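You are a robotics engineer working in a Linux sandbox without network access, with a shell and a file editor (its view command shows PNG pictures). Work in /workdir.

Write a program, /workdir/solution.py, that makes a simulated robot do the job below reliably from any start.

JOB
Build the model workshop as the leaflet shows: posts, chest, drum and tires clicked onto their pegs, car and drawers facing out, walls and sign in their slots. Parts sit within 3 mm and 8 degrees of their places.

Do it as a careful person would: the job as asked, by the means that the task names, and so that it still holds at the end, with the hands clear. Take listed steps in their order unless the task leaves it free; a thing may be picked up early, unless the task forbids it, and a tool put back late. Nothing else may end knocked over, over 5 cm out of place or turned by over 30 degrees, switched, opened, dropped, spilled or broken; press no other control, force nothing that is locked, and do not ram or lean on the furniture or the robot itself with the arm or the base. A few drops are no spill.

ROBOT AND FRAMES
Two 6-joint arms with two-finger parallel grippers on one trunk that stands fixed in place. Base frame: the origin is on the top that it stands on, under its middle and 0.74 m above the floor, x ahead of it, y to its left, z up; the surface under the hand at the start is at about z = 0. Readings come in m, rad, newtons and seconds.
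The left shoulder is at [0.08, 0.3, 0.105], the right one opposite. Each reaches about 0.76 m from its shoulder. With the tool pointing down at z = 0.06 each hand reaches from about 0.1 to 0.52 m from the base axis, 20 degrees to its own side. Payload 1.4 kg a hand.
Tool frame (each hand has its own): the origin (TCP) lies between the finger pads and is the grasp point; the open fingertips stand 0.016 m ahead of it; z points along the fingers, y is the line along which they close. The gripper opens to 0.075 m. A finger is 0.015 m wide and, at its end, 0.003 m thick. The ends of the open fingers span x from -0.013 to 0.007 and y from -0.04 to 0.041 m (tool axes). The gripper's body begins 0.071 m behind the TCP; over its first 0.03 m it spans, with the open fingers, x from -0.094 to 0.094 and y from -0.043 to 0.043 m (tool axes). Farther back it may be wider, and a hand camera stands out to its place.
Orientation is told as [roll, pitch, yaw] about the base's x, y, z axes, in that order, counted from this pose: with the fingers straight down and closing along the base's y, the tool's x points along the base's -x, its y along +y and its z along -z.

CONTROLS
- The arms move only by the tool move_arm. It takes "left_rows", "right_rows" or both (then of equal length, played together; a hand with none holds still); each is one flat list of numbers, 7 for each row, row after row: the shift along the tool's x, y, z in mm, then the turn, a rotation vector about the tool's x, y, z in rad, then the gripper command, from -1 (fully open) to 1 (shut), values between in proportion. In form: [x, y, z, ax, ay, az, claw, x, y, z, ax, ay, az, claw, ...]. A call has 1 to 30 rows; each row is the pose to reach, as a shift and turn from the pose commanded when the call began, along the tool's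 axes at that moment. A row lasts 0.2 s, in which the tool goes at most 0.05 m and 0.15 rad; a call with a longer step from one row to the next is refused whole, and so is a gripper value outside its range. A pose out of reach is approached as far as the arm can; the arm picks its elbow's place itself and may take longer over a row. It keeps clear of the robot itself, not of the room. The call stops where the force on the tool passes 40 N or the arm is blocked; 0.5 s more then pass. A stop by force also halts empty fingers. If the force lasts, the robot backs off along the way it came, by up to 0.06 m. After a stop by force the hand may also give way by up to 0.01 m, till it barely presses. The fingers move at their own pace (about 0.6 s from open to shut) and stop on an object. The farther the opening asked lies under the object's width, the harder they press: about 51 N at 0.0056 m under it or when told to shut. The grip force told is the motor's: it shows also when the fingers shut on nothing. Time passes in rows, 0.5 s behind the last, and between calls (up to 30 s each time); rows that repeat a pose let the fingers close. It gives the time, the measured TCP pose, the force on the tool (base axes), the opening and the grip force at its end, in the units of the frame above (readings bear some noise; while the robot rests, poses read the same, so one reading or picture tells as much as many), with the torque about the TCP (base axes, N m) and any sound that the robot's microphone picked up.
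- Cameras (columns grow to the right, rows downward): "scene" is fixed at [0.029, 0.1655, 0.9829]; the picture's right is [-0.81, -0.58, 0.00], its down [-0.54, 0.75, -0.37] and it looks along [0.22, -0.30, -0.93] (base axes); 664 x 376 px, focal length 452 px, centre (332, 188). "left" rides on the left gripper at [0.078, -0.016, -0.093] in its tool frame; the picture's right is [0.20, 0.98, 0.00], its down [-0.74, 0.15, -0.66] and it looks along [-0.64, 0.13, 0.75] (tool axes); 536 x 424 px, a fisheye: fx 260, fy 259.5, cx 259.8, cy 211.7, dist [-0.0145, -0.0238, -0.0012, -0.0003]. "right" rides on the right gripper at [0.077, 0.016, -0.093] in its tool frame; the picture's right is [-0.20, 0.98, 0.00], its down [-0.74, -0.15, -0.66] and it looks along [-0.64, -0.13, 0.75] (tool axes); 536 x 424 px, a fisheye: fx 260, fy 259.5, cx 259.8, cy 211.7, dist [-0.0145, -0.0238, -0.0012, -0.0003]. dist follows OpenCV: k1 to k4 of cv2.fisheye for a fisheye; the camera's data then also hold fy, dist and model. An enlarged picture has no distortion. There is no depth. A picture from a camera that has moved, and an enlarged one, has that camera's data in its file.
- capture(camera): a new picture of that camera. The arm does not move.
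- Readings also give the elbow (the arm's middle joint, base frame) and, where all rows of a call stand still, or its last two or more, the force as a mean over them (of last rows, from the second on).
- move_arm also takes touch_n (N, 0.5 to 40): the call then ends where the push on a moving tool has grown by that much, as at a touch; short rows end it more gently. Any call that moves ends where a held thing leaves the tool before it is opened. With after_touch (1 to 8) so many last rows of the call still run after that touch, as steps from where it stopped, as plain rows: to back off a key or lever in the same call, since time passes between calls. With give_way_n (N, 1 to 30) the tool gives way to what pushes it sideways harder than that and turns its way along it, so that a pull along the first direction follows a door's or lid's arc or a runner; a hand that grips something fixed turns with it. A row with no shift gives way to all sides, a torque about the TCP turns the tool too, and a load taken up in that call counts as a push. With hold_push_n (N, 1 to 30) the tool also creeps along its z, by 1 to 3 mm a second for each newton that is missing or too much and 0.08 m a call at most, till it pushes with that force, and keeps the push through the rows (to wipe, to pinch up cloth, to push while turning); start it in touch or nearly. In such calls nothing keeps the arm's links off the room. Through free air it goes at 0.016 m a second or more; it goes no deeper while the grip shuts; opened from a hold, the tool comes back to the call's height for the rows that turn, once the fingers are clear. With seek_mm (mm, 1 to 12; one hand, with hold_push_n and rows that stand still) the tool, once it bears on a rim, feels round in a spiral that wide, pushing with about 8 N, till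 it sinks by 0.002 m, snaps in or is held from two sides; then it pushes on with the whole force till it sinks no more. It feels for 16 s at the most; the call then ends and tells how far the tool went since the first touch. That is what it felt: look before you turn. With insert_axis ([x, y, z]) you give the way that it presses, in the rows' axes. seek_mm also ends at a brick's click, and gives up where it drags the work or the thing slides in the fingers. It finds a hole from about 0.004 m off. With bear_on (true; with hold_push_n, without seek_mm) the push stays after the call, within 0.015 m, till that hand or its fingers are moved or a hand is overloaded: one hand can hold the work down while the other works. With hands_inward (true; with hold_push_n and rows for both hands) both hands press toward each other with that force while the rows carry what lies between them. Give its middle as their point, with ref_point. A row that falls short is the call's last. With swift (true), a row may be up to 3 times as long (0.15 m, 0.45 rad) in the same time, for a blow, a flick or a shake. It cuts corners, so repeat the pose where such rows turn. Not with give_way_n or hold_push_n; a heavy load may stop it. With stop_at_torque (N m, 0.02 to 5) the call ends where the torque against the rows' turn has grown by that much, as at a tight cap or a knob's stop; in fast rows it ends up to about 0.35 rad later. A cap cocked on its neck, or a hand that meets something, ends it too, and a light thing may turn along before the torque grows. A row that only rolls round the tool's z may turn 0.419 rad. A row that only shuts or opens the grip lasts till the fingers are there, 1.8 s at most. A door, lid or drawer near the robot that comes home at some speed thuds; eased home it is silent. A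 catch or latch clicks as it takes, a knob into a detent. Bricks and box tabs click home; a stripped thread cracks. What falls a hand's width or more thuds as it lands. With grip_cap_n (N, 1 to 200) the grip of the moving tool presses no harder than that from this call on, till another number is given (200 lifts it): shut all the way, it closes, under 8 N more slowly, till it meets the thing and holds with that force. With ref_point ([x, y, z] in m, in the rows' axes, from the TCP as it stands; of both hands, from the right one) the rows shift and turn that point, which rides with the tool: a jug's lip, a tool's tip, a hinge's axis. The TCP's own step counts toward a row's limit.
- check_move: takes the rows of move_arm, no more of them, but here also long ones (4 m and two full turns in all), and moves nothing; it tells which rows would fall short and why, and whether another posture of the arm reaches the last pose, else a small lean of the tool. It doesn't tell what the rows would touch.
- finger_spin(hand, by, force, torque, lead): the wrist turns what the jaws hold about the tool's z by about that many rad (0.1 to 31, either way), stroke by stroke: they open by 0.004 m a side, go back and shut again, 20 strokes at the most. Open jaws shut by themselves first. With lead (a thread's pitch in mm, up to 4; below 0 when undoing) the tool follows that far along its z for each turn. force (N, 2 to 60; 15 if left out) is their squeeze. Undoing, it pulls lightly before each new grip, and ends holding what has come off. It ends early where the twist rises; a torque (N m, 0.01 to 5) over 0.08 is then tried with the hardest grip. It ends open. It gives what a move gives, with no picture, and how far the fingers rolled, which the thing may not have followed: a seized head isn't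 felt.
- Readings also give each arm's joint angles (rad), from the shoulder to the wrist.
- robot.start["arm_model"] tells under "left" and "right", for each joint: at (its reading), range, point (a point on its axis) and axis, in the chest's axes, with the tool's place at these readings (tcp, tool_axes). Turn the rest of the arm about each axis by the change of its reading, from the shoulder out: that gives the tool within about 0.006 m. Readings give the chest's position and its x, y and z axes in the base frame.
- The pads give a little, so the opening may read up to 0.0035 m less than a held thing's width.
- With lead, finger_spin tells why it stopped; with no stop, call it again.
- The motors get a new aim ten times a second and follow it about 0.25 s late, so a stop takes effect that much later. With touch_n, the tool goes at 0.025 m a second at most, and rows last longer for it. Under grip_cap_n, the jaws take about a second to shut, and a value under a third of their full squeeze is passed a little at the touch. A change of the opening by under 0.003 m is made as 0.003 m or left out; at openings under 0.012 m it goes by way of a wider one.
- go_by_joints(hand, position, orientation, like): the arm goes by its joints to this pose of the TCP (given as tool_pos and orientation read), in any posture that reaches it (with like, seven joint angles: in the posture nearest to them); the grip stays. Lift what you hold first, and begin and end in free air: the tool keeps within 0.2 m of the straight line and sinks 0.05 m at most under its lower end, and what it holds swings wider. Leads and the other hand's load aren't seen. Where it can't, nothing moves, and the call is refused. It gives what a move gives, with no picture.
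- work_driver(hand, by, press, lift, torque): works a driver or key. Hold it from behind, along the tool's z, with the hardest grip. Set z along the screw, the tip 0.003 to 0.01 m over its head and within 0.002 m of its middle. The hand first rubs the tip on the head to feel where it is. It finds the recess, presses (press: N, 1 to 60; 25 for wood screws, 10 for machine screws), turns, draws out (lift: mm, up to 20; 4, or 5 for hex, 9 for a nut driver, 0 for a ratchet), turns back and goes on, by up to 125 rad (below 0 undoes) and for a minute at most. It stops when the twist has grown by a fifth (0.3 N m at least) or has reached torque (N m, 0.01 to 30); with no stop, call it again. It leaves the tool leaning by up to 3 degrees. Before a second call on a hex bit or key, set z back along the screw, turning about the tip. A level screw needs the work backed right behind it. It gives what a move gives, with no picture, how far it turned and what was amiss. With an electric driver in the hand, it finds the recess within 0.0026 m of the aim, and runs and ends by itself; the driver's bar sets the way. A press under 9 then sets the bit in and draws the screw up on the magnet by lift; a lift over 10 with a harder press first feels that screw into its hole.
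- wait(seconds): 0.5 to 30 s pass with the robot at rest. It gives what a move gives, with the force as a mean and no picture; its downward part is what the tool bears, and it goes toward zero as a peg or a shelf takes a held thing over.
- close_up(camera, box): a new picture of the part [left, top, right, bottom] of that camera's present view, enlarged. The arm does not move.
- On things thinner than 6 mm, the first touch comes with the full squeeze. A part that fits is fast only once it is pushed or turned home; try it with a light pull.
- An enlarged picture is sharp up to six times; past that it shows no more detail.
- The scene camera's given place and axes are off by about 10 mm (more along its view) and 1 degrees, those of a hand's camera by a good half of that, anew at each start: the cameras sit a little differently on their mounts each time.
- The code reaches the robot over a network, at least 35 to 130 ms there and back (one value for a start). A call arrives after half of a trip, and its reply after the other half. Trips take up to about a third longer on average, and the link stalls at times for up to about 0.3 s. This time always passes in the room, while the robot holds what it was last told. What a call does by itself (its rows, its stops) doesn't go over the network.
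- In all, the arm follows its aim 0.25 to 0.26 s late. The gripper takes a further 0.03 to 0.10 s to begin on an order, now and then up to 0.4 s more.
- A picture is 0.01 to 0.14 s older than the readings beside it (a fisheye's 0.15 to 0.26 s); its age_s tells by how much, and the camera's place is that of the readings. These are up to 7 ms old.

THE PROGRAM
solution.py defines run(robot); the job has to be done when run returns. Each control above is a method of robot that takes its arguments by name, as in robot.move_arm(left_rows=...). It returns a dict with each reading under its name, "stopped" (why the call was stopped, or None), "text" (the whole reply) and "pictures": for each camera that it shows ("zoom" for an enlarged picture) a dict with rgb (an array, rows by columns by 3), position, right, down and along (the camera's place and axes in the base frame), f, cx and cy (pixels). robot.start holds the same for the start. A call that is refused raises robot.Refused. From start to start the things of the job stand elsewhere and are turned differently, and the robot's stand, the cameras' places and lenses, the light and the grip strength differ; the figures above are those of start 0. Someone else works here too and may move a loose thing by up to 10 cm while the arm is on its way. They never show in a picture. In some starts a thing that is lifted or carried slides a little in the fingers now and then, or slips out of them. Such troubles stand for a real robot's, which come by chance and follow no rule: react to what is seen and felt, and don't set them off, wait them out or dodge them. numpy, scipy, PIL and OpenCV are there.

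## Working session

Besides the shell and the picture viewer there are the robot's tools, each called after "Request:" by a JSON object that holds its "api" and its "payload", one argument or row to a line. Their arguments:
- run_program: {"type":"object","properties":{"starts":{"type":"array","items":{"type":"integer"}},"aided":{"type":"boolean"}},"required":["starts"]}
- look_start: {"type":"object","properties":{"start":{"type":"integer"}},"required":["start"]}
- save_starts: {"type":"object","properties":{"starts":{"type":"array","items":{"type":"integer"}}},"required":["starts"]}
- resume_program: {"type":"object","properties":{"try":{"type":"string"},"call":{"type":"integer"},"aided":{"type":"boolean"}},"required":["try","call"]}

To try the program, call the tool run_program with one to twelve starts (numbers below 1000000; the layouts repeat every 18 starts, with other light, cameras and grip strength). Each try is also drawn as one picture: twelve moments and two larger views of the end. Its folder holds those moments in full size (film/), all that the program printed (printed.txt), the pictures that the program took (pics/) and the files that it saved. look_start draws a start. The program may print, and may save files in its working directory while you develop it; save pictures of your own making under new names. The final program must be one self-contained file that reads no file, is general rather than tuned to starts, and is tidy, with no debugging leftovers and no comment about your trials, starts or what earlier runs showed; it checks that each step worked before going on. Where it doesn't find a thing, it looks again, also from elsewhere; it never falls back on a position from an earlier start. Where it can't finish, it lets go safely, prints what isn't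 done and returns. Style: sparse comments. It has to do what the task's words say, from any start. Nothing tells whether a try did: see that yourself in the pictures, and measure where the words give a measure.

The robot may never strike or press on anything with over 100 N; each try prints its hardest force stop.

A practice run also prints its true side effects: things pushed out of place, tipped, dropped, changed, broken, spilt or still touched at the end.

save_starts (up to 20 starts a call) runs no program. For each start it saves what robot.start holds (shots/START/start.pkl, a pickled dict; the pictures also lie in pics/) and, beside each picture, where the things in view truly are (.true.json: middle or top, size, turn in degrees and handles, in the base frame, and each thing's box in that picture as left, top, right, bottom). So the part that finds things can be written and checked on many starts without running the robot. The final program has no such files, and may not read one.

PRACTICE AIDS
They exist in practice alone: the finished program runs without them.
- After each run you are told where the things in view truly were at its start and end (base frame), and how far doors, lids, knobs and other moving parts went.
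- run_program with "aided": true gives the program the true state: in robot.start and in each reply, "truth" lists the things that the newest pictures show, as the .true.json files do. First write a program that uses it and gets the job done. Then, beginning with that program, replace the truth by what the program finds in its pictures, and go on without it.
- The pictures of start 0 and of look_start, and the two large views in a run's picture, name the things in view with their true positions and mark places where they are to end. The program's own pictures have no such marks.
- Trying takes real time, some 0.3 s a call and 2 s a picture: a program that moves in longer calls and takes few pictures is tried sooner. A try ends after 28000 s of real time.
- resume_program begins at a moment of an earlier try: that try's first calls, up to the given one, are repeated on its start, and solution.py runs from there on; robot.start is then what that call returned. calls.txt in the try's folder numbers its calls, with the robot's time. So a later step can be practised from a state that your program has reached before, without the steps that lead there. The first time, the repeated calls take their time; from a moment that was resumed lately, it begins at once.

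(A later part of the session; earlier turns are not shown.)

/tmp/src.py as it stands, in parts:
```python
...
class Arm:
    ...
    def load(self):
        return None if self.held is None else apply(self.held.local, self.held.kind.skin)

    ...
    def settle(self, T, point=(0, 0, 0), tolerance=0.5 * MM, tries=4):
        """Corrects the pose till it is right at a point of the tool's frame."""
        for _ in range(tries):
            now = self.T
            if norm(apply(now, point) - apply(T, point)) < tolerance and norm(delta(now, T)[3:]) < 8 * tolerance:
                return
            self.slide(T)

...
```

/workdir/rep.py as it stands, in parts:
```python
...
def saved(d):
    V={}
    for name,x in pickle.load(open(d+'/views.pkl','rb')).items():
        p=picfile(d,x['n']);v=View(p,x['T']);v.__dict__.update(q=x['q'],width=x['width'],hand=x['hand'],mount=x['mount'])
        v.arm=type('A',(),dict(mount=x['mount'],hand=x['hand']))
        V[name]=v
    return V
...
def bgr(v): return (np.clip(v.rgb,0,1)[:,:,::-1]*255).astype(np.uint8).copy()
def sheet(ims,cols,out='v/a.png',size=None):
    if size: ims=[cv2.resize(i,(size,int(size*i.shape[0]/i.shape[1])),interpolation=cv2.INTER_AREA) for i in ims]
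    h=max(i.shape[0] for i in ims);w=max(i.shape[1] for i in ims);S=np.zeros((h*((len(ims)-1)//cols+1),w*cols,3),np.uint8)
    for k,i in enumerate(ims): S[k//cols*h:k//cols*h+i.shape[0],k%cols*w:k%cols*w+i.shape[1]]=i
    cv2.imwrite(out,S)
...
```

```bash
cd /workdir; cat src/h_plan.py src/i_find.py src/j_hands.py
```

```text
# ---------------------------------------------------------------- planning grasps

CLEAR = 4.5 * MM
BACK_OFF = shift(0, 0, -0.05)
CARRY_COST = 2.0


class Move:
    """One carry: the part's pose and the grasp at both ends. It ends in the seat, at a free spot or in the other hand."""

    def __init__(self, arm, start, index, goal, end, cost, release=None):
        self.arm, self.start, self.index, self.goal, self.end, self.cost = arm, start, index, goal, end, cost
        self.release = index if release is None else release


def rise_of(kind, T):
    """How far a part is lifted straight up from these poses."""
    return np.maximum(0.045 - T[..., 2, 3] - (T[..., 2, :3] @ kind.shape.points.T).min(-1), kind.rise)


def grasp_costs(arm, kind, poses, blocks, steep=0.5):
    """For each pose of a part and each of its grasps, how awkward it is to come down on it."""
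    tools = poses[:, None, None] @ kind.grasps
    tilt = np.arccos(np.clip(-tools[..., 2, 2], -1, 1))
    roll = np.abs(np.arcsin(np.clip(tools[..., 2, 1], -1, 1)))
    cost = kind.costs + steep * (tilt / 0.8) ** 2 + (roll / 0.2) ** 2
    cost[(tilt > 1.1) | (roll > 0.3)] = np.inf
    rises = rise_of(kind, poses)
    for width in set(kind.widths):
        at = np.argwhere(np.isfinite(cost) & (kind.widths == width)[:, None])
        T = np.repeat(tools[tuple(at.T)][None], 3, 0)
        T[..., 2, 3] += np.outer([0, 0.4, 1], rises[at[:, 0]])
        Q = arm.inverse(T)
        room, gap = arm.room(Q).min(0), np.full(len(at), FAR)
        for level in Q:
            ok = np.flatnonzero((room > 0.03) & (gap > 2 * MM))
            for i in np.split(ok, range(500, len(ok), 500)) if len(ok) else ():
                gap[i] = np.minimum(gap[i], arm.gaps(level[i], width + 2 * CLEAR, blocks=blocks))
        extra = 2 * ramp(room, 0.16, 0.03) ** 2 + 3 * ramp(gap, 9 * MM, 2 * MM) ** 2
        cost[tuple(at.T)] += np.where((room > 0.03) & (gap > 2 * MM), extra, np.inf)
    return cost


@functools.cache
def hands_apart(kind):
    """The gap between the hands, for each grasp of the left and each of the right."""
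    G = kind.grasps[np.isfinite(kind.costs)]
    left, right = (hand_balls(hand, 0.025, 4) for hand in HANDS)
    P = apply_all(G, right[:, :3]).reshape(-1, 3)
    return np.array([((cdist(apply(g, left[:, :3]), P) - left[:, 3:]).min(0).reshape(len(G), -1) - right[:, 3]).min(1)
                     for g in G])


class Planner:
    """Finds the cheapest way to bring a part to its seat."""

    def __init__(self, cell, thing, seat, blocks):
        self.cell, self.arms, self.thing, self.kind, self.blocks = cell, cell.arms, thing, thing.kind, blocks
        self.seats = seat @ self.kind.turns
        self.puts = [grasp_costs(arm, self.kind, self.seats, blocks, 2.0) for arm in self.arms]

    def next_move(self, blocks_now=None):
        """With blocks_now, the part is only to be put where it can be reached later."""
        thing, kind = self.thing, self.kind
        if thing.parent in self.arms:
            self.starts, self.takes = thing.T[None], np.full((2, 1) + kind.costs.shape, np.inf)
            self.takes[self.arms.index(thing.parent), 0][thing.parent.index] = 0
        else:
            self.starts = thing.T @ kind.turns
            self.takes = [grasp_costs(arm, kind, self.starts, blocks_now or self.blocks) for arm in self.arms]
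        if np.min(self.takes) == np.inf:
            return None
        moves = [] if blocks_now else [self.cheapest(self.seats, self.puts, "seat")]
        for way in (self.by_spot, self.by_hand)[:1 if blocks_now else 2]:
            if all(m is None or m.cost > CARRY_COST + 0.5 for m in moves):
                moves.append(way())
        return min(filter(None, moves), key=lambda m: m.cost, default=None)

    def cheapest(self, goals, puts, end, leans=None):
        totals = np.array([t.min(0) + p.min(0) for t, p in zip(self.takes, puts)])
        a, i, j = np.unravel_index(totals.argmin(), totals.shape)
        if totals[a, i, j] == np.inf:
            return None
        arm, grasp = self.arms[a], self.kind.grasps[i, j]
        Q = arm.inverse(self.starts @ grasp)
        s = (self.takes[a][:, i, j] + 0.05 * arm.effort(Q)).argmin()
        g = (puts[a][:, i, j] + 0.05 * np.abs(arm.inverse(goals @ grasp) - Q[s]).max(1)).argmin()
        lean = 0 if leans is None else leans[a][g, i, j]
        return Move(arm, self.starts[s], (i, j), goals[g], end, totals[a, i, j], (i, (j + lean) % len(LEANS)))

    def by_spot(self):
        """By way of free spots, where the part may be let go a little aslant, to drop onto its base."""
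        spots = self.cell.free_spots(self.thing, self.blocks)
        if not len(spots):
            return None
        holds = [grasp_costs(arm, self.kind, spots, self.blocks) for arm in self.arms]
        slants = np.array([0, -1, 1, -2, 2, -3, 3] if self.kind.shape.radius < 0.03 else [0])
        eased = [np.array([np.roll(h, -k, 2) + 0.25 * k * k for k in slants]) for h in holds]
        leans, eased = [slants[e.argmin(0)] for e in eased], [e.min(0) for e in eased]
        to_go = np.full((len(spots), 1, 1), np.inf)
        for _ in range(3):
            onward = [h + np.minimum(p.min(0), (e + to_go).min(0)) for h, p, e in zip(holds, self.puts, eased)]
            to_go = CARRY_COST + np.min(onward, (0, 2, 3))[:, None, None]
        return self.cheapest(spots, [e + to_go for e in eased], "spot", leans)

    def by_hand(self):
        """From hand to hand, once or twice."""
        kind, rng, n = self.kind, self.cell.rng, 1500
        if kind not in (LONG_WALL, SIDE_WALL, SIGN):
            return None
        usable = np.isfinite(kind.costs)
        index, G = np.argwhere(usable), kind.grasps[usable]
        R = about(1, rng.uniform(-0.9, 0.1, n)) @ about(0, rng.uniform(-0.6, 0.6, n)) @ about(2, rng.uniform(0, 6.3, n))
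        air = pose(R, rng.uniform([0.25, -0.2, 0.08], [0.46, 0.15, 0.26], (n, 3)))
        air = air[least_gap(apply_all(air, kind.skin), np.zeros(len(kind.skin)), self.blocks, TABLE) > 0.02]
        rooms = [arm.room(arm.inverse(air[:, None] @ G)) for arm in self.arms]
        meets = np.float32(rooms[0].T > 0.12) @ np.float32(rooms[1] > 0.12)
        apart, hold = hands_apart(kind), 0.3 * kind.costs[usable]
        step = 1.5 * CARRY_COST + 4 * ramp(apart, 0.06, 0.025) ** 2 + 3 / (meets + 1) + hold + hold[:, None]
        step[(apart < 0.025) | (meets < 1)] = np.inf
        for _ in range(40):
            steps, puts = (step, step.T), [p.min(0)[usable] for p in self.puts]
            onward = [np.minimum(puts[a], (steps[a] + puts[1 - a]).min(1)) for a in (0, 1)]
            totals = np.array([self.takes[a].min(0)[usable][:, None] + steps[a] + onward[1 - a] for a in (0, 1)])
            a, g, h = np.unravel_index(totals.argmin(), totals.shape)
            if totals[a, g, h] == np.inf:
                return None
            pair = (h, g) if a else (g, h)
            room = np.minimum(rooms[0][:, pair[0]], rooms[1][:, pair[1]])
            for k in np.argsort(-room)[:min(25, (room > 0.12).sum())]:
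                if self.can_meet(air[k] @ G[list(pair)]):
                    start = self.starts[self.takes[a][(slice(None), *index[g])].argmin()]
                    return Move(self.arms[a], start, tuple(index[g]), air[k], "hand", totals[a, g, h], tuple(index[h]))
            step[pair] = np.inf
        return None

    def can_meet(self, tools):
        Q = [arm.inverse(np.array([T, T @ BACK_OFF])) for arm, T in zip(self.arms, tools)]
        return all(arm.room(q).min() > 0.05 and arm.gaps(q, 0.025, blocks=self.blocks + other.blocks(p[0], 0.025)).min() > 0.012
                   for arm, other, q, p in zip(self.arms, self.arms[::-1], Q, Q[::-1]))


# ---------------------------------------------------------------- finding the parts

def apart(kind, A, B):
    """The distance and the angle between two poses of a part, given its symmetry."""
    traces = ((A @ kind.turns)[:, :3, :3] * B[:3, :3]).sum((1, 2))
    angle = np.arccos(np.clip((traces.max() - 1) / 2 if kind.order else A[:3, 2] @ B[:3, 2], -1, 1))
    return norm(apply(A, kind.shape.centre) - apply(B, kind.shape.centre)), angle


def guesses(kind, view, spot, level, count=10):
    """Distinct resting poses near the spot whose outline covers the most of the part's colour."""
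    cover = cv2.resize(view.cue(kind.colour) - 0.3, None, fx=0.25, fy=0.25, interpolation=cv2.INTER_AREA)
    reach = int((0.01 + 0.25 * kind.shape.radius) * view.f[0] / norm(spot - view.eye) / 4) + 1
    padded, rated = np.pad(cover, reach), []
    painted = [s for s in kind.shape.solids if s.colour == kind.colour] or kind.shape.solids
    for rest in kind.rests:
        for yaw in np.arange(0, 360, 10 if kind.order or abs(rest[2, 2]) < 0.9 else 360) * DEG:
            T, outline = kind.resting(about(2, yaw) @ rest, spot, level), np.zeros_like(cover)
            for s in painted:
                cv2.fillConvexPoly(outline, cv2.convexHull(np.int32(view.project(apply(T, s.points)) * 4 - 8)), 1, shift=4)
            _, merit, _, at = cv2.minMaxLoc(cv2.matchTemplate(padded, outline, cv2.TM_CCORR))
            middle = apply(T, kind.shape.centre)
            moved = view.on_level(view.project(middle) + 4 * (np.array(at) - reach), middle[2])
            rated.append((merit, shift(*(moved - middle)) @ T))
    kept = []
    for _, T in sorted(rated, key=lambda r: -r[0]):
        if len(kept) < count and all(apart(kind, T, other)[1] > 40 * DEG for other in kept):
            kept.append(T)
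    return kept


def finger_marks(opening):
    line = np.array([(6.5, 23, -48), (6.5, 14.4, -28), (6.5, 6.7, -8), (6.3, 2.9, 16), (6.3, 0.1, 16), (-5.1, 0.1, 16),
                     (-27.8, 0.1, -13)]) * MM + [0, opening / 2, 0]
    marks = []
    for s in BOTH:
        P = line * [1, s, 1]
        marks += [(a, b, away, unit(0.6 * EX - EZ), "dark", 1.0)
                  for a, b, away in zip(P, P[1:], [s * EY] * 3 + [EZ, EZ, unit(EZ - EX)])]
    return Shape([box(1, 1, (-300, -299))], marks)


class Finder(Cell):
    def screens(self, view, thing):
        others = [(t.kind.shape, t.T, MM) for t in self.things if t is not thing and t is not self.slab]
        other = self.other(view.arm)
        return hand_screens(view) + hand_shapes(other.T, other.width, 3 * MM) + others

    def refit(self, kind, T, cov, view, thing=None, mm=4, mean=None):
        """Fits a part that is about this many mm off in the picture."""
        mean, screens = T if mean is None else mean, self.screens(view, thing)
        pixels = MM * view.f[0] / norm(apply(T, kind.shape.centre) - view.eye)
        reach = [r for r in (3 * pixels, 1.2 * pixels) if r > 9] + [8, 4]
        starts = [T] + sweep(kind.shape, T, cov, view, screens, 2.5 * mm * pixels)
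        return likeliest([fit(kind.shape, start, cov, [view], screens, reach, mean) for start in starts], mean, cov)

    def fit_resting(self, kind, T, view, thing=None, mm=4):
        middle = apply(T, kind.shape.centre)
        mean = kind.resting(kind.levelled(T), middle, self.level(middle))
        tilt = 3.5 if kind is POST and mean[2, 2] < 0.5 else 1.0
        tilt += 0 if self.even(middle, kind.shape.radius) else 0.08 / kind.shape.radius
        cov = about_point(spread((mm, mm, 1.5), (tilt, tilt, 2 * mm)), mean, middle)
        return self.refit(kind, mean, cov, view, thing, mm)

    def zoom(self, arm, middle, size):
        return arm.view(middle + np.vstack([np.eye(3), -np.eye(3)]) * size)

    def visit(self, arm, target, distance, cost, owner=None):
        """Brings the camera to the cheapest free view of the target; cost takes the directions from it."""
        self.park(self.other(arm))
        Q = arm.vantages(target, distance, lambda E, Q: cost(unit(E[:, :3, 3] - target)) + 0.05 * arm.effort(Q),
                         margin=0.018, owner=owner)
        if len(Q):
            arm.travel(Q[0])
        return len(Q) > 0

    def sight_fingers(self, arm):
        """Ties the camera to the fingertips, seen against the slab."""
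        arm.opening = OPEN
        self.park(self.other(arm))
        over = apply(self.slab.T, 0.045 * EZ)
        for q in arm.vantages(self.slab.T[:3, 3], (0.15, 0.19), lambda E, Q: norm(arm.forward(Q)[:, :3, 3] - over), 3, 0.012):
            arm.travel(q)
            view = arm.view(apply(arm.T, [[0, -0.06, -0.02], [0, 0.06, -0.02], [0, 0, 0.03]]))
            view.T = arm.mount
            found = fit(finger_marks(view.width), np.eye(4), spread(3, 0.6), [view], (), (30, 15, 6, 3))
            if found.share > 0.7:
                return self.calibration.add_fingers(arm, inv(found.T) @ arm.mount)

    def identify(self, arm, kind, spot, thing=None):
        """How a part near the spot lies, from as many views as it takes to tell; None if it is not there."""
        size = kind.shape.radius + 0.012
        view = self.zoom(arm, spot, size)
        fits = [self.fit_resting(kind, T, view, thing) for T in guesses(kind, view, spot, self.level(spot))]
        rivals, seen = [[f.evidence, f.T] for f in fits], [unit(view.eye - spot)]
        if max(f.share for f in fits) < 0.4:
            return None
        for _ in range(4):
            rivals.sort(key=lambda r: -r[0])
            lead, T = rivals[0]
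            rivals = rivals[:1] + [r for r in rivals if r[0] > lead - 40 and apart(kind, r[1], T)[1] > 0.5]
            if len(rivals) == 1 and lead > 25:
                break
            middle = apply(T, kind.shape.centre)

            def cost(d):
                return 4 * np.maximum(0.6 - d[:, 2], 0) - cdist(d, seen).min(1) - 0.5 * np.abs(d @ T[:3, 2])
            if not self.visit(arm, middle, (0.13, 0.2), cost, thing):
                break
            view = self.zoom(arm, middle, size)
            seen.append(unit(view.eye - middle))
            for rival in rivals:
                found = self.fit_resting(kind, rival[1], view, thing)
                rival[:] = rival[0] + found.evidence, found.T if found.share > 0.45 else rival[1]
        lead, T = max(rivals, key=lambda r: r[0])
        return T if lead > 25 else None


# ---------------------------------------------------------------- handling the parts

class Worker(Finder):
    def plan(self, thing, seat):
        blocks = STANDS + self.fixed + [b for t in self.things if t is not thing for b in t.blocks()]
        return Planner(self, thing, self.slab.T @ seat, blocks).next_move()

    def relook(self, arm, thing):
        view = self.zoom(arm, thing.middle, thing.kind.shape.radius + 6 * MM)
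        if thing.kind in (LONG_WALL, SIDE_WALL, SIGN):
            found = self.refit(thing.kind, thing.T, spread((3, 3, 1.5), (0.7, 0.4, 1.5)), view, thing)
        else:
            found = self.fit_resting(thing.kind, thing.T, view, thing)
        SHOW(view, found, "relook", dd(delta(thing.T, found.T)))
        if found.share < 0.4:
            raise Trouble(f"the {thing.kind.name} is not where it was")
        thing.put(found.T)

    def above(self, T, opening, level):
        """The tool's pose, raised till the fingertips clear the level."""
        low = apply(T, hand_balls("right", opening)[:2 * len(FINGER), :3])[:, 2].min()
        return lifted(T, max(level + 2 * MM - low, 0))

    def shut(self, arm, thing, index):
        kind, grasp = thing.kind, thing.kind.grasps[index]
        off = inv(arm.T) @ thing.T @ grasp
        arm.grip(0)
        LOG("shut", round(arm.width / MM, 1), dd(delta(np.eye(4), off)))
        if not -4.5 * MM < arm.width - kind.widths[index[0]] < 2.5 * MM:
            raise Trouble(f"the grip on the {kind.name} is amiss")
        arm.held, arm.index, thing.parent = thing, index, arm
        thing.local = pose(about(1, rotvec(off)[1]), off[:3, 3] * [1, 0, 1]) @ inv(grasp)

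    def take(self, thing, move):
        arm, kind = move.arm, thing.kind
        grasp, snug = kind.grasps[move.index], kind.widths[move.index[0]] + 2 * CLEAR
        thing.put(move.start)
        rise = rise_of(kind, thing.T)
        q, wide = arm.inverse(lifted(thing.T @ grasp, rise)), min(snug + 0.02, OPEN)
        self.park(self.other(arm))
        arm.opening = wide if arm.gaps(q[None], wide)[0] > 5 * MM else snug
        arm.travel(q)
        self.relook(arm, thing)
        T = self.above(thing.T @ grasp, snug, self.level(thing.middle))
        arm.opening = snug
        arm.slide(lifted(T, 0.8 * rise), rest=2)
        arm.slide(lifted(T, 2 * MM), 0.008)
        arm.settle(T)
        self.shut(arm, thing, move.index)
        arm.slide(lifted(arm.T, rise), 0.008)

    def gauge(self, arm):
        """Measures how the part sits in the fingers."""
        thing, kind = arm.held, arm.held.kind
        view = arm.view(apply(thing.T, kind.shape.points * 1.3 - 0.3 * kind.shape.centre))
        cov = about_point(spread((1.5, 0.5, 1.5), (1, 4, 1)), thing.T, arm.T[:3, 3], arm.T[:3, :3])
        found = self.refit(kind, thing.T, cov, view, thing, 3)
        SHOW(view, found, "gauge", dd(delta(np.eye(4), inv(arm.T) @ found.T @ inv(thing.local))))
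        if found.share > 0.4:
            thing.put(found.T, arm)

    def check_slab(self, arm, near):
        view = self.zoom(arm, near, 0.075)
        T = self.slab.T
        mean = pose(about(2, heading(T[:, 0])), (*T[:2, 3], SLAB_TOP))
        found = self.refit(SLAB, T, spread((3, 3, 2), (0.5, 0.5, 1.5)), view, None, 6, mean)
        SHOW(view, found, "slab", dd(delta(T, found.T)))
        if found.share < 0.6:
            raise Trouble("the slab is not where it was")
        self.slab.put(found.T)

    def let_go(self, arm, rise):
        thing = arm.held
        thing.put(thing.T)
        arm.held = None
        arm.grip(thing.kind.widths[arm.index[0]] + 2 * CLEAR)
        arm.slide(lifted(arm.T, rise), 0.008)

    def set_down(self, thing, move):
        arm, kind = move.arm, thing.kind
        slant = inv(kind.grasps[move.index]) @ kind.grasps[move.release]
        rise = rise_of(kind, move.goal)
        arm.travel(arm.inverse(lifted(move.goal @ inv(thing.local) @ slant, rise)))
        self.gauge(arm)
        T, level = move.goal @ inv(thing.local) @ slant, self.level(move.goal[:3, 3])
        T = lifted(T, level - apply(T @ thing.local, kind.shape.points)[:, 2].min())
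        T = self.above(T, arm.width + 2 * CLEAR, level)
        arm.slide(lifted(T, 3 * MM), 0.008)
        arm.settle(T)
        self.let_go(arm, rise)
        thing.put(move.goal)

    def hand_over(self, thing, move):
        giver, taker, kind = move.arm, self.other(move.arm), thing.kind
        grasp = kind.grasps[move.release]
        self.park(taker)
        giver.travel(giver.inverse(move.goal @ inv(thing.local)))
        self.gauge(giver)
        taker.opening = 0.03
        taker.travel(taker.inverse(thing.T @ grasp @ BACK_OFF))
        for back, mm in ((0.025, 5), (0.005, 2)):
            view = taker.view(apply(thing.T, kind.shape.points))
            cov = about_point(spread(mm, mm / 4), thing.T, (thing.T @ grasp)[:3, 3])
            found = self.refit(kind, thing.T, cov, view, thing, mm)
            SHOW(view, found, "meet", dd(delta(thing.T @ grasp, found.T @ grasp)))
            if found.share > 0.45:
                thing.put(found.T, giver)
            taker.slide(thing.T @ grasp @ shift(0, 0, -back), 0.008)
        taker.settle(thing.T @ grasp)
        self.shut(taker, thing, move.release)
        LOG("both", giver.force, taker.force)
        giver.held = None
        giver.grip(0.025)
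        giver.slide(giver.T @ BACK_OFF)
        self.park(giver)

    def press(self, arm, force, rows=10, **options):
        T = arm.T
        reply = arm.play([arm.T] * rows, hold_push_n=force, insert_axis=[float(v) for v in -arm.T[2, :3]], **options)
        LOG("press", force, options, dd(delta(T, arm.T)), arm.force, [l for l in reply["text"].split("\n") if "_" not in l and "joints" not in l])
        return reply

    def insert(self, thing, move):
        arm, kind = move.arm, thing.kind
        seat = inv(self.slab.T) @ move.goal

        def aim(height):
            return self.slab.T @ lifted(seat, height) @ inv(thing.local)

        def off():
            return delta(seat, inv(self.slab.T) @ thing.T)

        arm.travel(arm.inverse(aim(kind.rise)))
        for height in (kind.sink + 3 * MM, kind.sink + 2 * MM):
            self.check_slab(arm, move.goal[:3, 3])
            self.gauge(arm)
            LOG("off", dd(off()))
            arm.slide(aim(height), 0.006)
            arm.settle(aim(height), thing.local[:3, 3], 0.3 * MM)
        LOG("gate", dd(off()))
        if kind.push:
            self.press(arm, 6)
            LOG("light", dd(off()))
            if off()[2] > 3.5 * MM:
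                self.press(arm, kind.push, seek_mm=3)
                LOG("sought", dd(off()))
            self.press(arm, kind.push)
        else:
            arm.slide(aim(2 * MM), 0.003)
            arm.settle(aim(0.3 * MM))
        LOG("after", dd(off()), arm.force)
        self.gauge(arm)
        self.check_slab(arm, move.goal[:3, 3])
        LOG("seen", dd(off()))
        T = arm.T
        thing.put(self.slab.T @ seat, self.slab)
        thing.seat, arm.held = seat, None
        arm.grip(thing.kind.widths[arm.index[0]] + 2 * CLEAR)
        LOG("opened", dd(delta(T, arm.T)), arm.force)
        arm.slide(lifted(T, kind.rise + 0.01), 0.008)
        self.check_slab(arm, move.goal[:3, 3])
        view = self.zoom(arm, thing.middle, kind.shape.radius + 6 * MM)
        found = self.refit(kind, thing.T, spread(2, 3), view, thing)
        SHOW(view, found, "seated", dd(delta(thing.T, found.T)))
```

```bash
cd /workdir; cat src/z_debug.py exp/x4.py; cat ov.py bench.py meas.py
```

```text
# ---- debugging layer (development only)
import pickle as _pk, time as _tm, traceback as _tb
np.set_printoptions(precision=3, suppress=True, linewidth=200, legacy='1.25')
def dd(d): return np.r_[d[:3]*1000,d[3:]/DEG].round(2)
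def _strip(r):
    r=dict(r);r['pictures']={k:{a:b for a,b in p.items() if a!='rgb'} for k,p in (r.get('pictures') or {}).items()};return r
class Rec:
    def __init__(s,robot):
        s._r=robot;s.start=robot.start;s.Refused=robot.Refused;s.n=0;s.clock=0;s.truth=robot.start.get('truth')
        s._f=not isinstance(robot.__class__.__dict__.get('replay'),int);s._all=[];s._lines=[];s._put('start',{},robot.start)
    def _put(s,name,k,r):
        s._all.append((name,k,_strip(r)))
        if len(s._all)%100==0: s.save()
    def save(s):
        if s._f:
            with open('rec.pkl','wb') as f: _pk.dump(s._all,f)
            with open('log.txt','w') as f: f.write('\n'.join(s._lines)+'\n')
    def __getattr__(s,name):
        def f(**k):
            r=getattr(s._r,name)(**k);s.n+=1;s.clock=r.get('clock',s.clock);s._put(name,k,r);s.last=r
            if r.get('truth'): s.truth=r['truth']
            if r.get('stopped'): LOG('STOP',r['stopped'][:90])
            if 'sound' in r.get('text',''): LOG('SOUND',[l for l in r['text'].split('\n') if 'sound' in l])
            return r
        return f
REC=[None]
def LOG(*a):
    r=REC[0];t=' '.join([f'[{r.n} {r.clock:.0f}s]']+[str(x) for x in a]);r._lines.append(t)
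    if not r._f: print(t)
def overlay(v,f=(),txt=None,sc=1):
    im=(np.clip(v.rgb,0,1)[:,:,::-1]*255).astype(np.uint8).copy()
    if sc!=1: im=cv2.resize(im,None,fx=sc,fy=sc,interpolation=cv2.INTER_CUBIC)
    for ff in (f if isinstance(f,(list,tuple)) else [f]):
      for c in ff.contours:
        if c.view is v and hasattr(c,'backed'):
            for u,b in zip(v.project(apply(ff.T,c.local)),c.backed):
                cv2.circle(im,(int(u[0]*sc),int(u[1]*sc)),1,(0,255,0) if b>0.5 else (255,0,255),-1)
    if txt: cv2.putText(im,txt,(3,40),0,0.6,(255,255,0),2)
    return im
def SHOW(v,f,name,*a):
    r=REC[0];LOG(name,f'share {f.share:.2f} n {f.count:.0f}',*a)
    if r._f: cv2.imwrite(f'o{r.n:04d}_{name}.jpg',overlay(v,f,f'{r.n} {name} {f.share:.2f}'),[1,85])
CASES=[]
_refit=Finder.refit
def _spy(s,kind,T,cov,view,thing=None,mm=4,mean=None):
    f=_refit(s,kind,T,cov,view,thing,mm,mean)
    CASES.append(dict(n=REC[0].n,kind=kind.name,T=T,cov=cov,mm=mm,mean=mean,found=f.T,share=f.share,cam=view.T,mount=view.arm.mount,width=view.width,
        others=[(t.kind.name,t.T) for t in s.things if t is not thing and t is not s.slab]))
    return f
Finder.refit=_spy
_save=Rec.save
def _save2(s):
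    _save(s)
    if s._f: _pk.dump(CASES,open('cases.pkl','wb'))
Rec.save=_save2

def truth(cell,name): return [t for t in cell.robot.start['truth'] if name in t['name']]
def tpose(t): return pose(about(2,t['yaw']*DEG),t['centre'])
def keep(views,name,v):
    views[name]=dict(n=REC[0].n,T=v.T,q=v.q,hand=v.arm.hand,width=v.width,mount=v.arm.mount);_pk.dump(views,open('views.pkl','wb'))
def run(robot):
    REC[0]=robot=Rec(robot)
    try: main(robot)
    except Exception: LOG(_tb.format_exc())
    finally: robot.save()
def main(robot):
    t0=_tm.time();cell=Worker(robot);cal=cell.calibration;left,right=cell.arms;V={}
    cell.rise()
    for arm in (left,right): cell.calibrate(arm,7)
    LOG('misfit',round(cal.misfit),cal.moves)
    cell.slab=Thing(SLAB,cal.slab);cell.things.append(cell.slab)
    S=tpose(truth(cell,'slab')[0]);fix=shift(*(cal.slab[:2,3]-S[:2,3]),0)
    for arm,targets in ((left,((.36,.24),(.22,.15))),(right,((.22,-.06),(.42,-.04),(.42,-.3),(.24,-.3)))):
        for k,p in enumerate(targets):
            if cell.visit(arm,np.r_[p,0.01],(0.27,0.34),lambda d:-3*d[:,2]): keep(V,f'survey{arm.hand}{k}',arm.view())
            else: LOG('no survey',p)
    W=fix@tpose(truth(cell,'long')[0]);W[2,3]=0;cell.rack=W;cell.fixed=furniture(W)+[Block(1000,1000,(0,32),owner='unknown')]
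    cell.things+=[Thing(LONG_WALL,lifted(W,.0165))]+[Thing(SIDE_WALL,W@shift(0,y,.0165)) for y in(-.045,-.09)]
    t=truth(cell,'sign')[0];T=fix@tpose(t);T[2,3]=t['foot_top_z'][0];cell.things.append(Thing(SIGN,T))
    for nm,kind in (('deck',DECK),('coupe',CAR),('post',POST),('chest',CHEST),('drum',DRUM),('stack',TIRES)):
        for t in truth(cell,nm):
            p=apply(fix,t['centre']);arm=right if p[1]<0.1 else left
            cell.visit(arm,p,(0.18,0.25),lambda d:-2*d[:,2])
            T=cell.identify(arm,kind,p)
            LOG(nm,t['centre'],t['yaw'],t['tilt'],None if T is None else (apply(T,kind.shape.centre),T[2,:3],T[:3,2]))
            if T is not None: cell.things.append(Thing(kind,T))
    cell.fixed.pop()
    for arm in (left,right): m=arm.mount;cell.sight_fingers(arm);LOG('fingers',dd(delta(m,arm.mount)))
    LOG('real',_tm.time()-t0)
    import os
    walls=[t for t in cell.things if t.kind is SIDE_WALL]
    for kind,seat in STEPS:
        thing=None
        for n in range(6):
          try:
            c=[(cell.plan(t,seat),t) for t in ([thing] if thing else cell.things) if t.kind is kind and t.seat is None]
            if not any(x[0] for x in c): LOG('==== no plan',kind.name);break
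            move,thing=min([x for x in c if x[0]],key=lambda x:x[0].cost)
            LOG('====',kind.name,move.arm.hand,move.end,round(move.cost,1),move.index,move.release,'tilt',np.arccos(-(move.goal@kind.grasps[move.release])[2,2])/DEG)
            if thing.parent is None: cell.take(thing,move)
            if move.end=='seat': cell.insert(thing,move);break
            (cell.set_down if move.end=='spot' else cell.hand_over)(thing,move)
          except Trouble as e:
            LOG('TROUBLE',e)
            arm=move.arm
            try:
                for a in cell.arms:
                    if a.held and a.width<0.002: a.held.put(a.held.T);a.held=None;LOG('lost')
                if not arm.held: arm.grip(max(arm.width,0.03))
                arm.slide(lifted(arm.T,0.03))
                if 'slab' in str(e):
                    cell.visit(arm,cell.slab.T[:3,3],(0.25,0.33),lambda d:-d[:,2]);f=cell.seek_slab(arm,arm.view());LOG('slab',f.share)
                    if f.share>0.6: cell.slab.put(f.T)
                elif not arm.held and kind.colour:
                    arm.opening=OPEN;cell.visit(arm,thing.middle,(0.18,0.25),lambda d:-2*d[:,2])
                    t=min([t for t in robot.truth if dict(car='coupe',tires='stack').get(kind.name,kind.name) in t['name']],key=lambda t:norm(t['centre']-thing.middle))
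                    LOG('truth',t['centre'],thing.middle)
                    T=cell.identify(arm,kind,apply(fix,t['centre']),thing)
                    if T is not None: thing.put(T)
            except (Trouble,ValueError) as e: LOG('TROUBLE2',e)
    for a in cell.arms: cell.park(a)
    LOG('real',_tm.time()-t0)
import sys,glob
from mont import mont
fs=[]
for a in sys.argv[2:]:
    d,_,pat=a.partition(':');r=glob.glob(f'runs/{d.split("_")[0].zfill(3)}_start{d.split("_")[1]}')[0]
    al=sorted(glob.glob(r+'/o*.jpg'))
    if pat and pat[0].isdigit():
        for p in pat.split(','):
            lo,_,hi=p.partition('-');fs+=[f for f in al if int(lo)<=int(f.split('/')[-1][1:5])<=int(hi or lo)]
    else: fs+=[f for f in al if pat in f]
cols=int(sys.argv[1]);mont(fs,cols,'v/a.png',min(1,1900/cols/536),False);print(len(fs))
from rep import *
KINDS={k.name:k for k in(SLAB,POST,DRUM,TIRES,CHEST,DECK,CAR,LONG_WALL,SIDE_WALL,SIGN)}
def cases(run):
    a,b=run.split('_');d=f'/workdir/runs/{a.zfill(3)}_start{b}';out=[];V={}
    for c in pickle.load(open(d+'/cases.pkl','rb')):
        c['run']=run;c['d']=d;out.append(c)
    return out
@functools.lru_cache(6)
def _pic(d,n): return picfile(d,n)
def viewof(c):
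    v=View(_pic(c['d'],c['n']),c['cam']);v.width=c['width'];v.arm=type('A',(),dict(mount=c['mount']));return v
def screens(c,v): return hand_screens(v)+[(KINDS[k].shape,T,MM) for k,T in c['others']]
def redo(c,v=None,T=None,cov=None,mean=None,mm=None):
    v=v or viewof(c);k=KINDS[c['kind']];F=Finder.__new__(Finder);F.screens=lambda view,thing:screens(c,view)
    return v,F.refit(k,c['T'] if T is None else T,c['cov'] if cov is None else cov,v,None,mm or c['mm'],c['mean'] if mean is None else mean)
def pxdist(k,v,A,B): return np.sqrt(np.mean(norm(v.project(apply(A,k.shape.points*[k.order>0,k.order>0,1]))-v.project(apply(B,k.shape.points*[k.order>0,k.order>0,1])))**2))
if __name__=='__main__':
    ims=[]
    for a in sys.argv[2:]:
        run,_,ns=a.partition(':');rg=[(int(p.split('-')[0]),int(p.split('-')[-1])) for p in ns.split(',')]
        best={}
        for c in cases(run):
            if any(lo<=c['n']<=hi for lo,hi in rg) and c['share']>=best.get((c['n'],c['kind']),c)['share']: best[c['n'],c['kind']]=c
        for c in best.values():
            t0=time.time();v,f=redo(c);print(run,c['n'],c['kind'],f"{c['share']:.2f}->{f.share:.2f} n{f.count:.0f} {time.time()-t0:.2f}s",dd(delta(c['T'],f.T)),dd(delta(c['found'],f.T)))
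            ims.append(overlay(v,f,f"{run} {c['n']} {f.share:.2f}"))
    n=int(sys.argv[1]);sheet(ims,n,'v/a.png',min(536,1900//n))
from bench import *
def reg(run,n):
    """view n in the slab's frame (slab from the nearest slab picture)"""
    C=cases(run);c=[c for c in C if c['n']==n][0];s=min([x for x in C if x['kind']=='slab'],key=lambda x:abs(x['n']-n))
    v=viewof(c);v.T=inv(s['found'])@v.T;return v,c,s
def draw(v,lines,sc=2,crop=None,gam=1):
    im=cv2.resize((np.clip(v.rgb,0,1)**gam*255).astype(np.uint8)[:,:,::-1],None,fx=sc,fy=sc,interpolation=cv2.INTER_CUBIC).copy()
    U=[]
    for P in lines:
        uv=v.project(P)*sc;U.append(uv)
        for u in uv: cv2.circle(im,(int(u[0]),int(u[1])),1,(255,0,255),-1)
    U=np.vstack(U);m=(U.min(0)+U.max(0))/2;h=int(np.ptp(U,axis=0).max()*0.58)
    return cv2.resize(cv2.getRectSubPix(im,(2*h,2*h),tuple(map(float,m))),(630,630),interpolation=cv2.INTER_AREA)
def rings(prof,at): return [ring(r,z,at,48)*MM for r,z in prof]
if __name__=='__main__':
    prof=[(9.1,0),(9.1,7.6),(8.5,8.3),(7,9),(7,24.2),(6.2,25),(2.85,25),(2.85,43),(1.9,44)]
    ims=[]
    for run,n,at in (('14_7',137,(-81,2)),('14_7',190,(5,2)),('14_14',226,(5,2))):
        v,c,s=reg(run,n);ims+=[draw(v,rings(prof,at))];print(v.eye)
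    for run,n,at in (('14_7',137,(-81,2)),('14_7',190,(5,2)),('14_14',226,(5,2))):
        v,c,s=reg(run,n);ims+=[draw(v,[np.array([[*at,-6],[*at,49]])*MM])]
    sheet(ims,3)
```

```bash
cd /workdir; cat > t30.py <<'E'
import pickle,numpy as np
np.set_printoptions(precision=2,suppress=True,linewidth=200)
A=sum([pickle.load(open(f'runs/015_start{s}/settle.pkl','rb')) for s in (3,4)],[])
for S in ('S0','S1','S2','S3','S4'):
    E=np.array([e for y,n,e,v in A if n==S])
    print(S,'xy rms',np.sqrt((E[:,:,:2]**2).sum(-1).mean(0)),'z',np.sqrt((E[:,:,2]**2).mean(0)),'rot',np.sqrt((E[:,:,3:]**2).sum(-1).mean(0)))
    V=[v for y,n,e,v in A if n==S and len(v)]
    if V: V=np.array(V);print('   cam-minus-reading',np.sqrt((V**2).mean(0)).round(2).tolist())
for S in ('S0','S3','S4'):
  for y,n,e,v in [a for a in A if a[1]==S][:3]: print(S);print(e)
E
python3 t30.py
```

```text
S0 xy rms [1.15 0.78 0.81 0.71 0.71 1.13] z [0.55 0.67 0.51 0.7  0.68 1.08] rot [0.47 0.32 0.27 0.27 0.28 0.27]
S1 xy rms [0.83 0.68 0.71 0.74 0.74 1.05] z [1.19 0.48 0.67 0.69 0.69 0.88] rot [0.37 0.28 0.29 0.28 0.28 0.25]
   cam-minus-reading [[244.21, 60.7, 19.12, 0.52, 0.54, 94.14], [243.89, 60.7, 19.12, 0.57, 0.52, 94.18], [243.05, 60.79, 19.34, 0.48, 0.51, 94.18]]
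S2 xy rms [1.32 0.88 0.73 0.87 0.86 1.  ] z [1.22 0.51 0.73 0.55 0.57 1.03] rot [0.62 0.28 0.3  0.27 0.28 0.22]
S3 xy rms [0.94 0.89 0.95 0.88 0.88 1.04] z [0.81 0.5  0.75 0.73 0.72 0.91] rot [0.4  0.25 0.26 0.3  0.29 0.24]
   cam-minus-reading [[243.41, 61.0, 19.05, 0.66, 0.49, 94.09], [243.05, 60.63, 18.96, 0.6, 0.39, 94.14], [242.48, 60.63, 19.11, 0.53, 0.5, 94.09]]
S4 xy rms [1.21 0.72 0.69 0.93 0.93 0.74] z [1.53 0.65 0.7  0.55 0.55 0.62] rot [0.59 0.35 0.27 0.24 0.24 0.13]
   cam-minus-reading [[243.01, 59.93, 19.24, 0.47, 0.62, 94.08], [242.63, 60.22, 19.27, 0.47, 0.43, 94.07], [242.85, 60.49, 19.26, 0.52, 0.49, 94.08]]
S0
[[-0.02 -0.19  0.98  0.02 -0.02 -0.18]
 [-0.91  0.21 -0.11 -0.29 -0.14  0.05]
 [ 0.78  0.11  0.08  0.13  0.03  0.28]
 [ 0.68  0.11  0.08  0.13  0.03  0.28]
 [ 0.68  0.11  0.08  0.13  0.03  0.28]
 [-0.71 -0.41 -0.11 -0.11  0.23  0.  ]]
S0
[[ 0.56  1.54  0.18  0.44 -0.35  0.08]
 [ 0.16  0.13  0.27  0.23  0.03 -0.04]
 [-0.94  0.44  0.37  0.05  0.18  0.19]
 [-0.54 -0.46  0.37  0.01  0.21  0.19]
 [-0.54 -0.46  0.37  0.01  0.21  0.19]
 [-0.41 -1.51 -0.7  -0.3   0.17 -0.11]]
S0
[[ 0.22  1.88 -0.54  0.17 -0.07 -0.25]
 [ 0.02  0.58  0.76  0.17 -0.07  0.15]
 [-0.38 -1.13 -0.04 -0.01  0.08  0.15]
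 [-0.08 -0.43  0.66  0.08  0.    0.15]
 [-0.08 -0.43  0.66  0.08  0.01  0.26]
 [-0.41 -0.31 -0.1  -0.09  0.07 -0.11]]
S3
[[ 0.16 -0.2  -0.14  0.04 -0.21  0.05]
 [ 0.76  0.4  -0.54  0.14  0.   -0.12]
 [ 1.07 -0.    1.26  0.01  0.03 -0.01]
 [-0.94 -0.4  -0.94 -0.07  0.02  0.16]
 [-0.94 -0.4  -0.94 -0.07  0.02  0.16]
 [-1.   -0.4   0.4  -0.13  0.11  0.11]]
S3
[[-0.72 -0.34 -0.97  0.44 -0.05 -0.31]
 [ 0.49  0.58  0.46 -0.13 -0.11  0.26]
 [ 0.69  0.47  0.35 -0.08 -0.15 -0.14]
 [-1.42  0.37 -0.77  0.15  0.33 -0.02]
 [-1.42  0.37 -0.77  0.15  0.33 -0.02]
 [-0.01 -1.21  0.3  -0.21  0.1  -0.06]]
S3
[[ 0.66 -0.26  0.58  0.27 -0.22 -0.06]
 [ 0.46  0.44 -0.22 -0.01  0.07 -0.11]
 [ 0.06  0.34 -0.41 -0.22 -0.19 -0.11]
 [ 0.16  1.04  0.57  0.38  0.2   0.23]
 [ 0.16  1.04  0.57  0.38  0.2   0.23]
 [-0.81 -1.61  0.5  -0.32  0.25  0.06]]
S4
[[ 0.54 -0.16 -1.48 -0.4  -0.03 -0.55]
 [ 0.05  0.65  0.21  0.18 -0.13 -0.04]
 [-0.05 -0.15  0.41 -0.14  0.12  0.02]
 [ 0.35  0.35  0.02 -0.11 -0.12  0.02]
 [ 0.35  0.35  0.02 -0.11 -0.12  0.02]
 [ 0.29 -0.81  0.5   0.09 -0.07 -0.11]]
S4
[[ 0.49  0.12 -0.36 -0.28 -0.28 -0.13]
 [ 0.29 -0.18  0.82 -0.12  0.1  -0.13]
 [-0.11 -0.58 -0.88  0.07 -0.12  0.21]
 [ 0.09  0.42  0.23 -0.1  -0.06 -0.13]
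 [ 0.09  0.42  0.23 -0.1  -0.06 -0.13]
 [-0.01 -0.11 -0.01  0.31  0.11 -0.06]]
S4
[[ 0.37  0.03 -1.76 -0.41 -0.39 -0.48]
 [-0.33 -0.67  0.21  0.14  0.12  0.04]
 [-0.12  1.24  0.73 -0.09  0.02  0.04]
 [ 0.17 -0.87  0.33 -0.11 -0.19 -0.08]
 [ 0.17 -0.87  0.33 -0.11 -0.19 -0.08]
 [ 0.59  0.1   0.4   0.09 -0.07  0.  ]]
```

```bash
cd /workdir; cat dev.py rep.py mont.py ed.py; cat t18.py; cat fake.py; ls shots/0 shots/0/pics
```

```text
import glob,pickle,time,sys
_src=''.join(open(f).read() for f in sorted(glob.glob('/workdir/src/[a-y]_*.py')))
open('/tmp/src.py','w').write(_src);exec(compile(_src,'/tmp/src.py','exec'))
np.set_printoptions(precision=3,suppress=True,linewidth=170,legacy='1.25')
from mont import mont
def load(d,img=True):
    L={p['name']:p for p in pickle.load(open(d+'/log.pkl','rb'))}
    if img:
        for n,p in L.items(): p['rgb']=cv2.imread(f'{d}/{n}.png')[:,:,::-1].copy()
    return L
def campose(p):
    U,_,V=np.linalg.svd(np.array([p['right'],p['down'],p['along']]).T);return pose(U@V,p['position'])
def overlay(v,f,txt=None,sc=1):
    im=(np.clip(v.rgb,0,1)[:,:,::-1]*255).astype(np.uint8).copy()
    if sc!=1: im=cv2.resize(im,None,fx=sc,fy=sc,interpolation=cv2.INTER_CUBIC)
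    for ff in (f if isinstance(f,list) else [f]):
      for c in ff.contours:
        if c.view is v:
            for u,b in zip(v.project(apply(ff.T,c.local)),c.backed):
                cv2.circle(im,(int(u[0]*sc),int(u[1]*sc)),1,(0,255,0) if b>0.5 else (255,0,255),-1)
    if txt: cv2.putText(im,txt,(3,20),0,0.7,(255,255,0),2)
    return im
def dd(d): return np.r_[d[:3]*1000,d[3:]/DEG].round(2)
FINGERBOX=Shape([Solid([(x,s*y,z) for x,y,z in [(8,37,17),(-14,37,17),(8,42,17),(-14,42,17),(8,37,-75),(8,62,-75),(-95,37,-75),(-95,62,-75)]]) for s in(-1,1)]+[box((-95,10),65,(-160,-68))])
def toolpose(st,h):
    r=st[h+'_orientation'];return pose(rot(EZ*r[2])@rot(EY*r[1])@rot(EX*r[0])@np.diag([-1.,1,-1]),st[h+'_tool_pos'])
from dev import *
def records(d):
    return pickle.load(open(d+'/rec.pkl','rb'))
import json
import functools
@functools.cache
def picmap(d):
    calls=[int(l.split()[0]) for l in open(d+'/calls.txt') if l.split()[-1] in('capture','close_up')]
    files=sorted((f for f in glob.glob(d+'/pics/*.png') if '/000_' not in f),key=lambda f:int(f.split('/')[-1].split('_')[0]))
    if len(calls)!=len(files): print('pics',len(calls),len(files))
    return dict(zip(calls,files))
def picfile(d,n):
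    f=picmap(d)[n];p=json.load(open(f[:-3]+'json'));p['rgb']=cv2.imread(f)[:,:,::-1].copy();return p
def withpics(d,n,r):
    r=dict(r);r['pictures']={k:dict(p,rgb=cv2.imread(picmap(d)[n] if n else f'{d}/pics/000_{k}.png')[:,:,::-1].copy()) for k,p in r['pictures'].items()};return r
class End(BaseException): pass
class Replay:
    class Refused(Exception): pass
    replay=1
    def __init__(s,d,stop=None): s.d=d;s.R=records(d);s.n=0;s.start=withpics(d,0,s.R[0][2]);s.stop=stop or len(s.R)-1
    def __getattr__(s,name):
        def f(**k):
            if s.n>=s.stop: raise End()
            s.n+=1;nm,k0,r=s.R[s.n]
            if nm!=name: print('DIVERGED at',s.n,nm,name);raise End()
            return withpics(s.d,s.n,r)
        return f
def saved(d):
    V={}
    for name,x in pickle.load(open(d+'/views.pkl','rb')).items():
        p=picfile(d,x['n']);v=View(p,x['T']);v.__dict__.update(q=x['q'],width=x['width'],hand=x['hand'],mount=x['mount'])
        v.arm=type('A',(),dict(mount=x['mount'],hand=x['hand']))
        V[name]=v
    return V
def calviews(st):
    V=saved(f'runs/010_start{st}');C,slab=pickle.load(open('cal4.pkl','rb'))[st]
    for v in V.values():
        off,mount,dr=C[v.hand];v.T=dr@forward(v.hand,v.q+off)@mount;v.arm.mount=mount
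    t=json.load(open(glob.glob(f'shots/{st}/pics/*scene*.true.json')[0]))['things']
    return V,slab,t
def bgr(v): return (np.clip(v.rgb,0,1)[:,:,::-1]*255).astype(np.uint8).copy()
def sheet(ims,cols,out='v/a.png',size=None):
    if size: ims=[cv2.resize(i,(size,int(size*i.shape[0]/i.shape[1])),interpolation=cv2.INTER_AREA) for i in ims]
    h=max(i.shape[0] for i in ims);w=max(i.shape[1] for i in ims);S=np.zeros((h*((len(ims)-1)//cols+1),w*cols,3),np.uint8)
    for k,i in enumerate(ims): S[k//cols*h:k//cols*h+i.shape[0],k%cols*w:k%cols*w+i.shape[1]]=i
    cv2.imwrite(out,S)
def ortho(v,F,xr,yr,res,grid=10):
    x,y=np.meshgrid(np.arange(*xr,res),np.arange(yr[1],yr[0],-res))
    uv=v.project(apply(F,np.stack([x,y,0*x],-1)*MM)).astype(np.float32)-0.5
    im=cv2.remap(bgr(v),uv,None,cv2.INTER_CUBIC)
    if grid:
      for g in range(-300,300,grid):
        if xr[0]<=g<xr[1]: k=int(round((g-xr[0])/res));im[::5,k]=(0,255,255);cv2.putText(im,str(g),(k+1,10),0,0.35,(255,255,0))
        if yr[0]<g<=yr[1]: k=int(round((yr[1]-g)/res));im[k,::5]=(0,255,255);cv2.putText(im,str(g),(0,k-1),0,0.35,(255,255,0))
    return im
import sys, cv2, numpy as np
def mont(files, cols, out, scale=1.0, label=True):
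    import os
    if os.path.exists(out): os.remove(out)
    files=[f for f in files if not isinstance(f,str) or os.path.exists(f)]
    ims=[]
    for f in files:
        im=cv2.imread(f) if isinstance(f,str) else f
        if scale!=1: im=cv2.resize(im,None,fx=scale,fy=scale,interpolation=cv2.INTER_AREA if scale<1 else cv2.INTER_CUBIC)
        if label and isinstance(f,str): cv2.putText(im,f.split('/')[-1][:-4],(3,14),0,0.5,(255,0,255),1)
        ims.append(im)
    h=max(i.shape[0] for i in ims); w=max(i.shape[1] for i in ims)
    rows=(len(ims)+cols-1)//cols
    M=np.zeros((rows*h,cols*w,3),np.uint8)
    for k,i in enumerate(ims):
        M[k//cols*h:k//cols*h+i.shape[0],k%cols*w:k%cols*w+i.shape[1]]=i
    cv2.imwrite(out,M)
if __name__=='__main__':
    mont(sys.argv[4:],int(sys.argv[2]),sys.argv[1],float(sys.argv[3]))
def sub(f,a,b,n=1):
    f=f if '/' in f else [x for x in __import__('glob').glob('/workdir/src/'+f+'_*.py')][0]
    s=open(f).read();assert s.count(a)>=1,(f,a);open(f,'w').write(s.replace(a,b) if n==0 else s.replace(a,b,n))
from fake import *
import json
NAMES={'post':POST,'deck':DECK,'coupe':CAR,'chest':CHEST,'stack':TIRES,'drum':DRUM,'long':LONG_WALL,'notched':SIDE_WALL,'sign':SIGN,'slab':SLAB}
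def world(st,rng):
    T={}
    for f in glob.glob(f'/workdir/shots/{st}/pics/*.true.json'):
        for x in json.load(open(f))['things']: T[x['name']+str(x['centre'])]=x
    things=[]
    for x in T.values():
        k=[v for n,v in NAMES.items() if n in x['name']]
        if not k: continue
        k=k[0];R=about(2,x['yaw']*DEG)
        if k is CAR: R=R@about(2,np.pi/2)
        if k is SLAB: P=pose(R,x['centre'][:2]+[SLAB_TOP])
        elif k in(LONG_WALL,SIDE_WALL): P=pose(R,x['centre'][:2]+[0.0165])
        elif k is SIGN: P=pose(R,x['centre'][:2]+[x['foot_top_z'][0]])
        elif x['tilt']>45: P=k.resting(about(2,rng.uniform(0,6.3))@k.rests[1],x['centre'])
        else: P=k.resting(R,x['centre'])
        things.append(Thing(k,P))
    return things
if __name__=='__main__':
  f=Fake();c=Cell(f);c.level=lambda P,s:np.full(len(P),TABLE)
  for st in map(int,sys.argv[1:]):
    things=world(st%18,np.random.default_rng(st));c.slab=slab=[t for t in things if t.kind is SLAB][0]
    W=[t for t in things if t.kind is LONG_WALL][0].T.copy();W[2,3]=0;out=[];t0=time.time()
    for kind,S in STEPS:
        for n in range(5):
            best=None
            for t in [t for t in things if t.kind is kind and t.seat is None] if n==0 else [t]:
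                blocks=STANDS+furniture(W)+[b for o in things if o is not t for b in o.blocks()]
                m=Planner(c,t,slab.T@S,blocks).next_move()
                if m and(best is None or m.cost<best[0].cost): best=m,t
            if best is None:
                out.append(f'{kind.name}:FAIL')
                if t.kind is kind: t.put(slab.T@S);t.seat=S
                break
            m,t=best;t.put(m.goal)
            if n==0: out.append(f'{kind.name[:4]}({m.cost:.1f})')
            out[-1]+=m.arm.hand[0]+(f"{np.arccos(-(m.goal@kind.grasps[m.release])[2,2])/DEG:.0f}" if m.end=='seat' else '>' if m.end=='hand' else "'"*int(abs(wrap(m.release[1]-m.index[1],60)))+'^'*int(m.goal[2,3]>0.018))
            if m.end=='hand': o=c.other(m.arm);t.put(m.goal,o);o.index=m.release
            if m.end=='seat': t.seat=S;break
    print(st,' '.join(out),round(time.time()-t0),flush=True)
# kinematic stand-in for the robot: checks row limits and code paths, no pictures
from dev import *
S=pickle.load(open('shots/0/start.pkl','rb'))
class Fake:
    Refused=Exception;replay=1
    def __init__(s): s.start=S;s.T={h:toolpose(S,h) for h in HANDS};s.t=0
    def move_arm(s,**k):
        for h in HANDS:
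            if h+'_rows' in k:
                R=np.reshape(k[h+'_rows'],(-1,7));assert len(R)<=30,len(R)
                P=[s.T[h]]+[s.T[h]@pose(rot(r[3:6]),r[:3]*MM) for r in R]
                for a,b in zip(P,P[1:]): d=delta(a,b);assert norm(d[:3])<0.05 and norm(d[3:])<0.15,d
                s.T[h]=P[-1];s.t+=0.5+0.2*len(R)
        r=dict(S,clock=s.t)
        from scipy.spatial.transform import Rotation as Ro
        for h in HANDS: r[h+'_tool_pos']=s.T[h][:3,3];r[h+'_orientation']=Ro.from_matrix(s.T[h][:3,:3]@DOWN).as_euler('xyz')
        return r
if __name__=='__main__':
    f=Fake();c=Cell(f);print([a.q for a in c.arms]);c.rise();print([a.q for a in c.arms])
    for arm in c.arms:
        c.park(c.other(arm));print('park',f.t,c.other(arm).T[:3,3])
        for k in range(6):
            t0=time.time();Q=arm.vantages(np.array([0.3,0,0.02]),(0.17,0.33),lambda E,Q:c.rng.random(len(Q)));t1=time.time()
            arm.travel(Q[0]);print(Q[0],arm.T[:3,3],round(f.t,1),round(t1-t0,2),round(time.time()-t1,2))
    c.calibration.slab=shift(0.3,0,0.02);print(np.sqrt(np.diag(c.calibration.doubt(arm,Q)[0])))
shots/0:
pics
start.pkl

shots/0/pics:
000_left.json
000_left.png
000_left.true.json
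000_right.json
000_right.png
000_right.true.json
000_scene.json
000_scene.png
000_scene.true.json
```

```bash
cd /workdir; export OMP_NUM_THREADS=1 OPENBLAS_NUM_THREADS=1; cat > t31.py <<'E'
from rep import *
ims=[]
for r in sys.argv[1:]:
    a,b=r.split('_');V=saved(f'runs/{a.zfill(3)}_start{b}')
    ims+=[bgr(v) for k,v in V.items() if 'survey' in k];print(list(V))
sheet(ims,3,size=600)
E
python3 t31.py 14_10 11_9
```

```text
['surveyleft0', 'surveyleft1', 'surveyright0', 'surveyright1', 'surveyright2', 'surveyright3']
['surveyleft0', 'surveyleft1', 'surveyright0', 'surveyright1', 'surveyright2', 'surveyright3']
```

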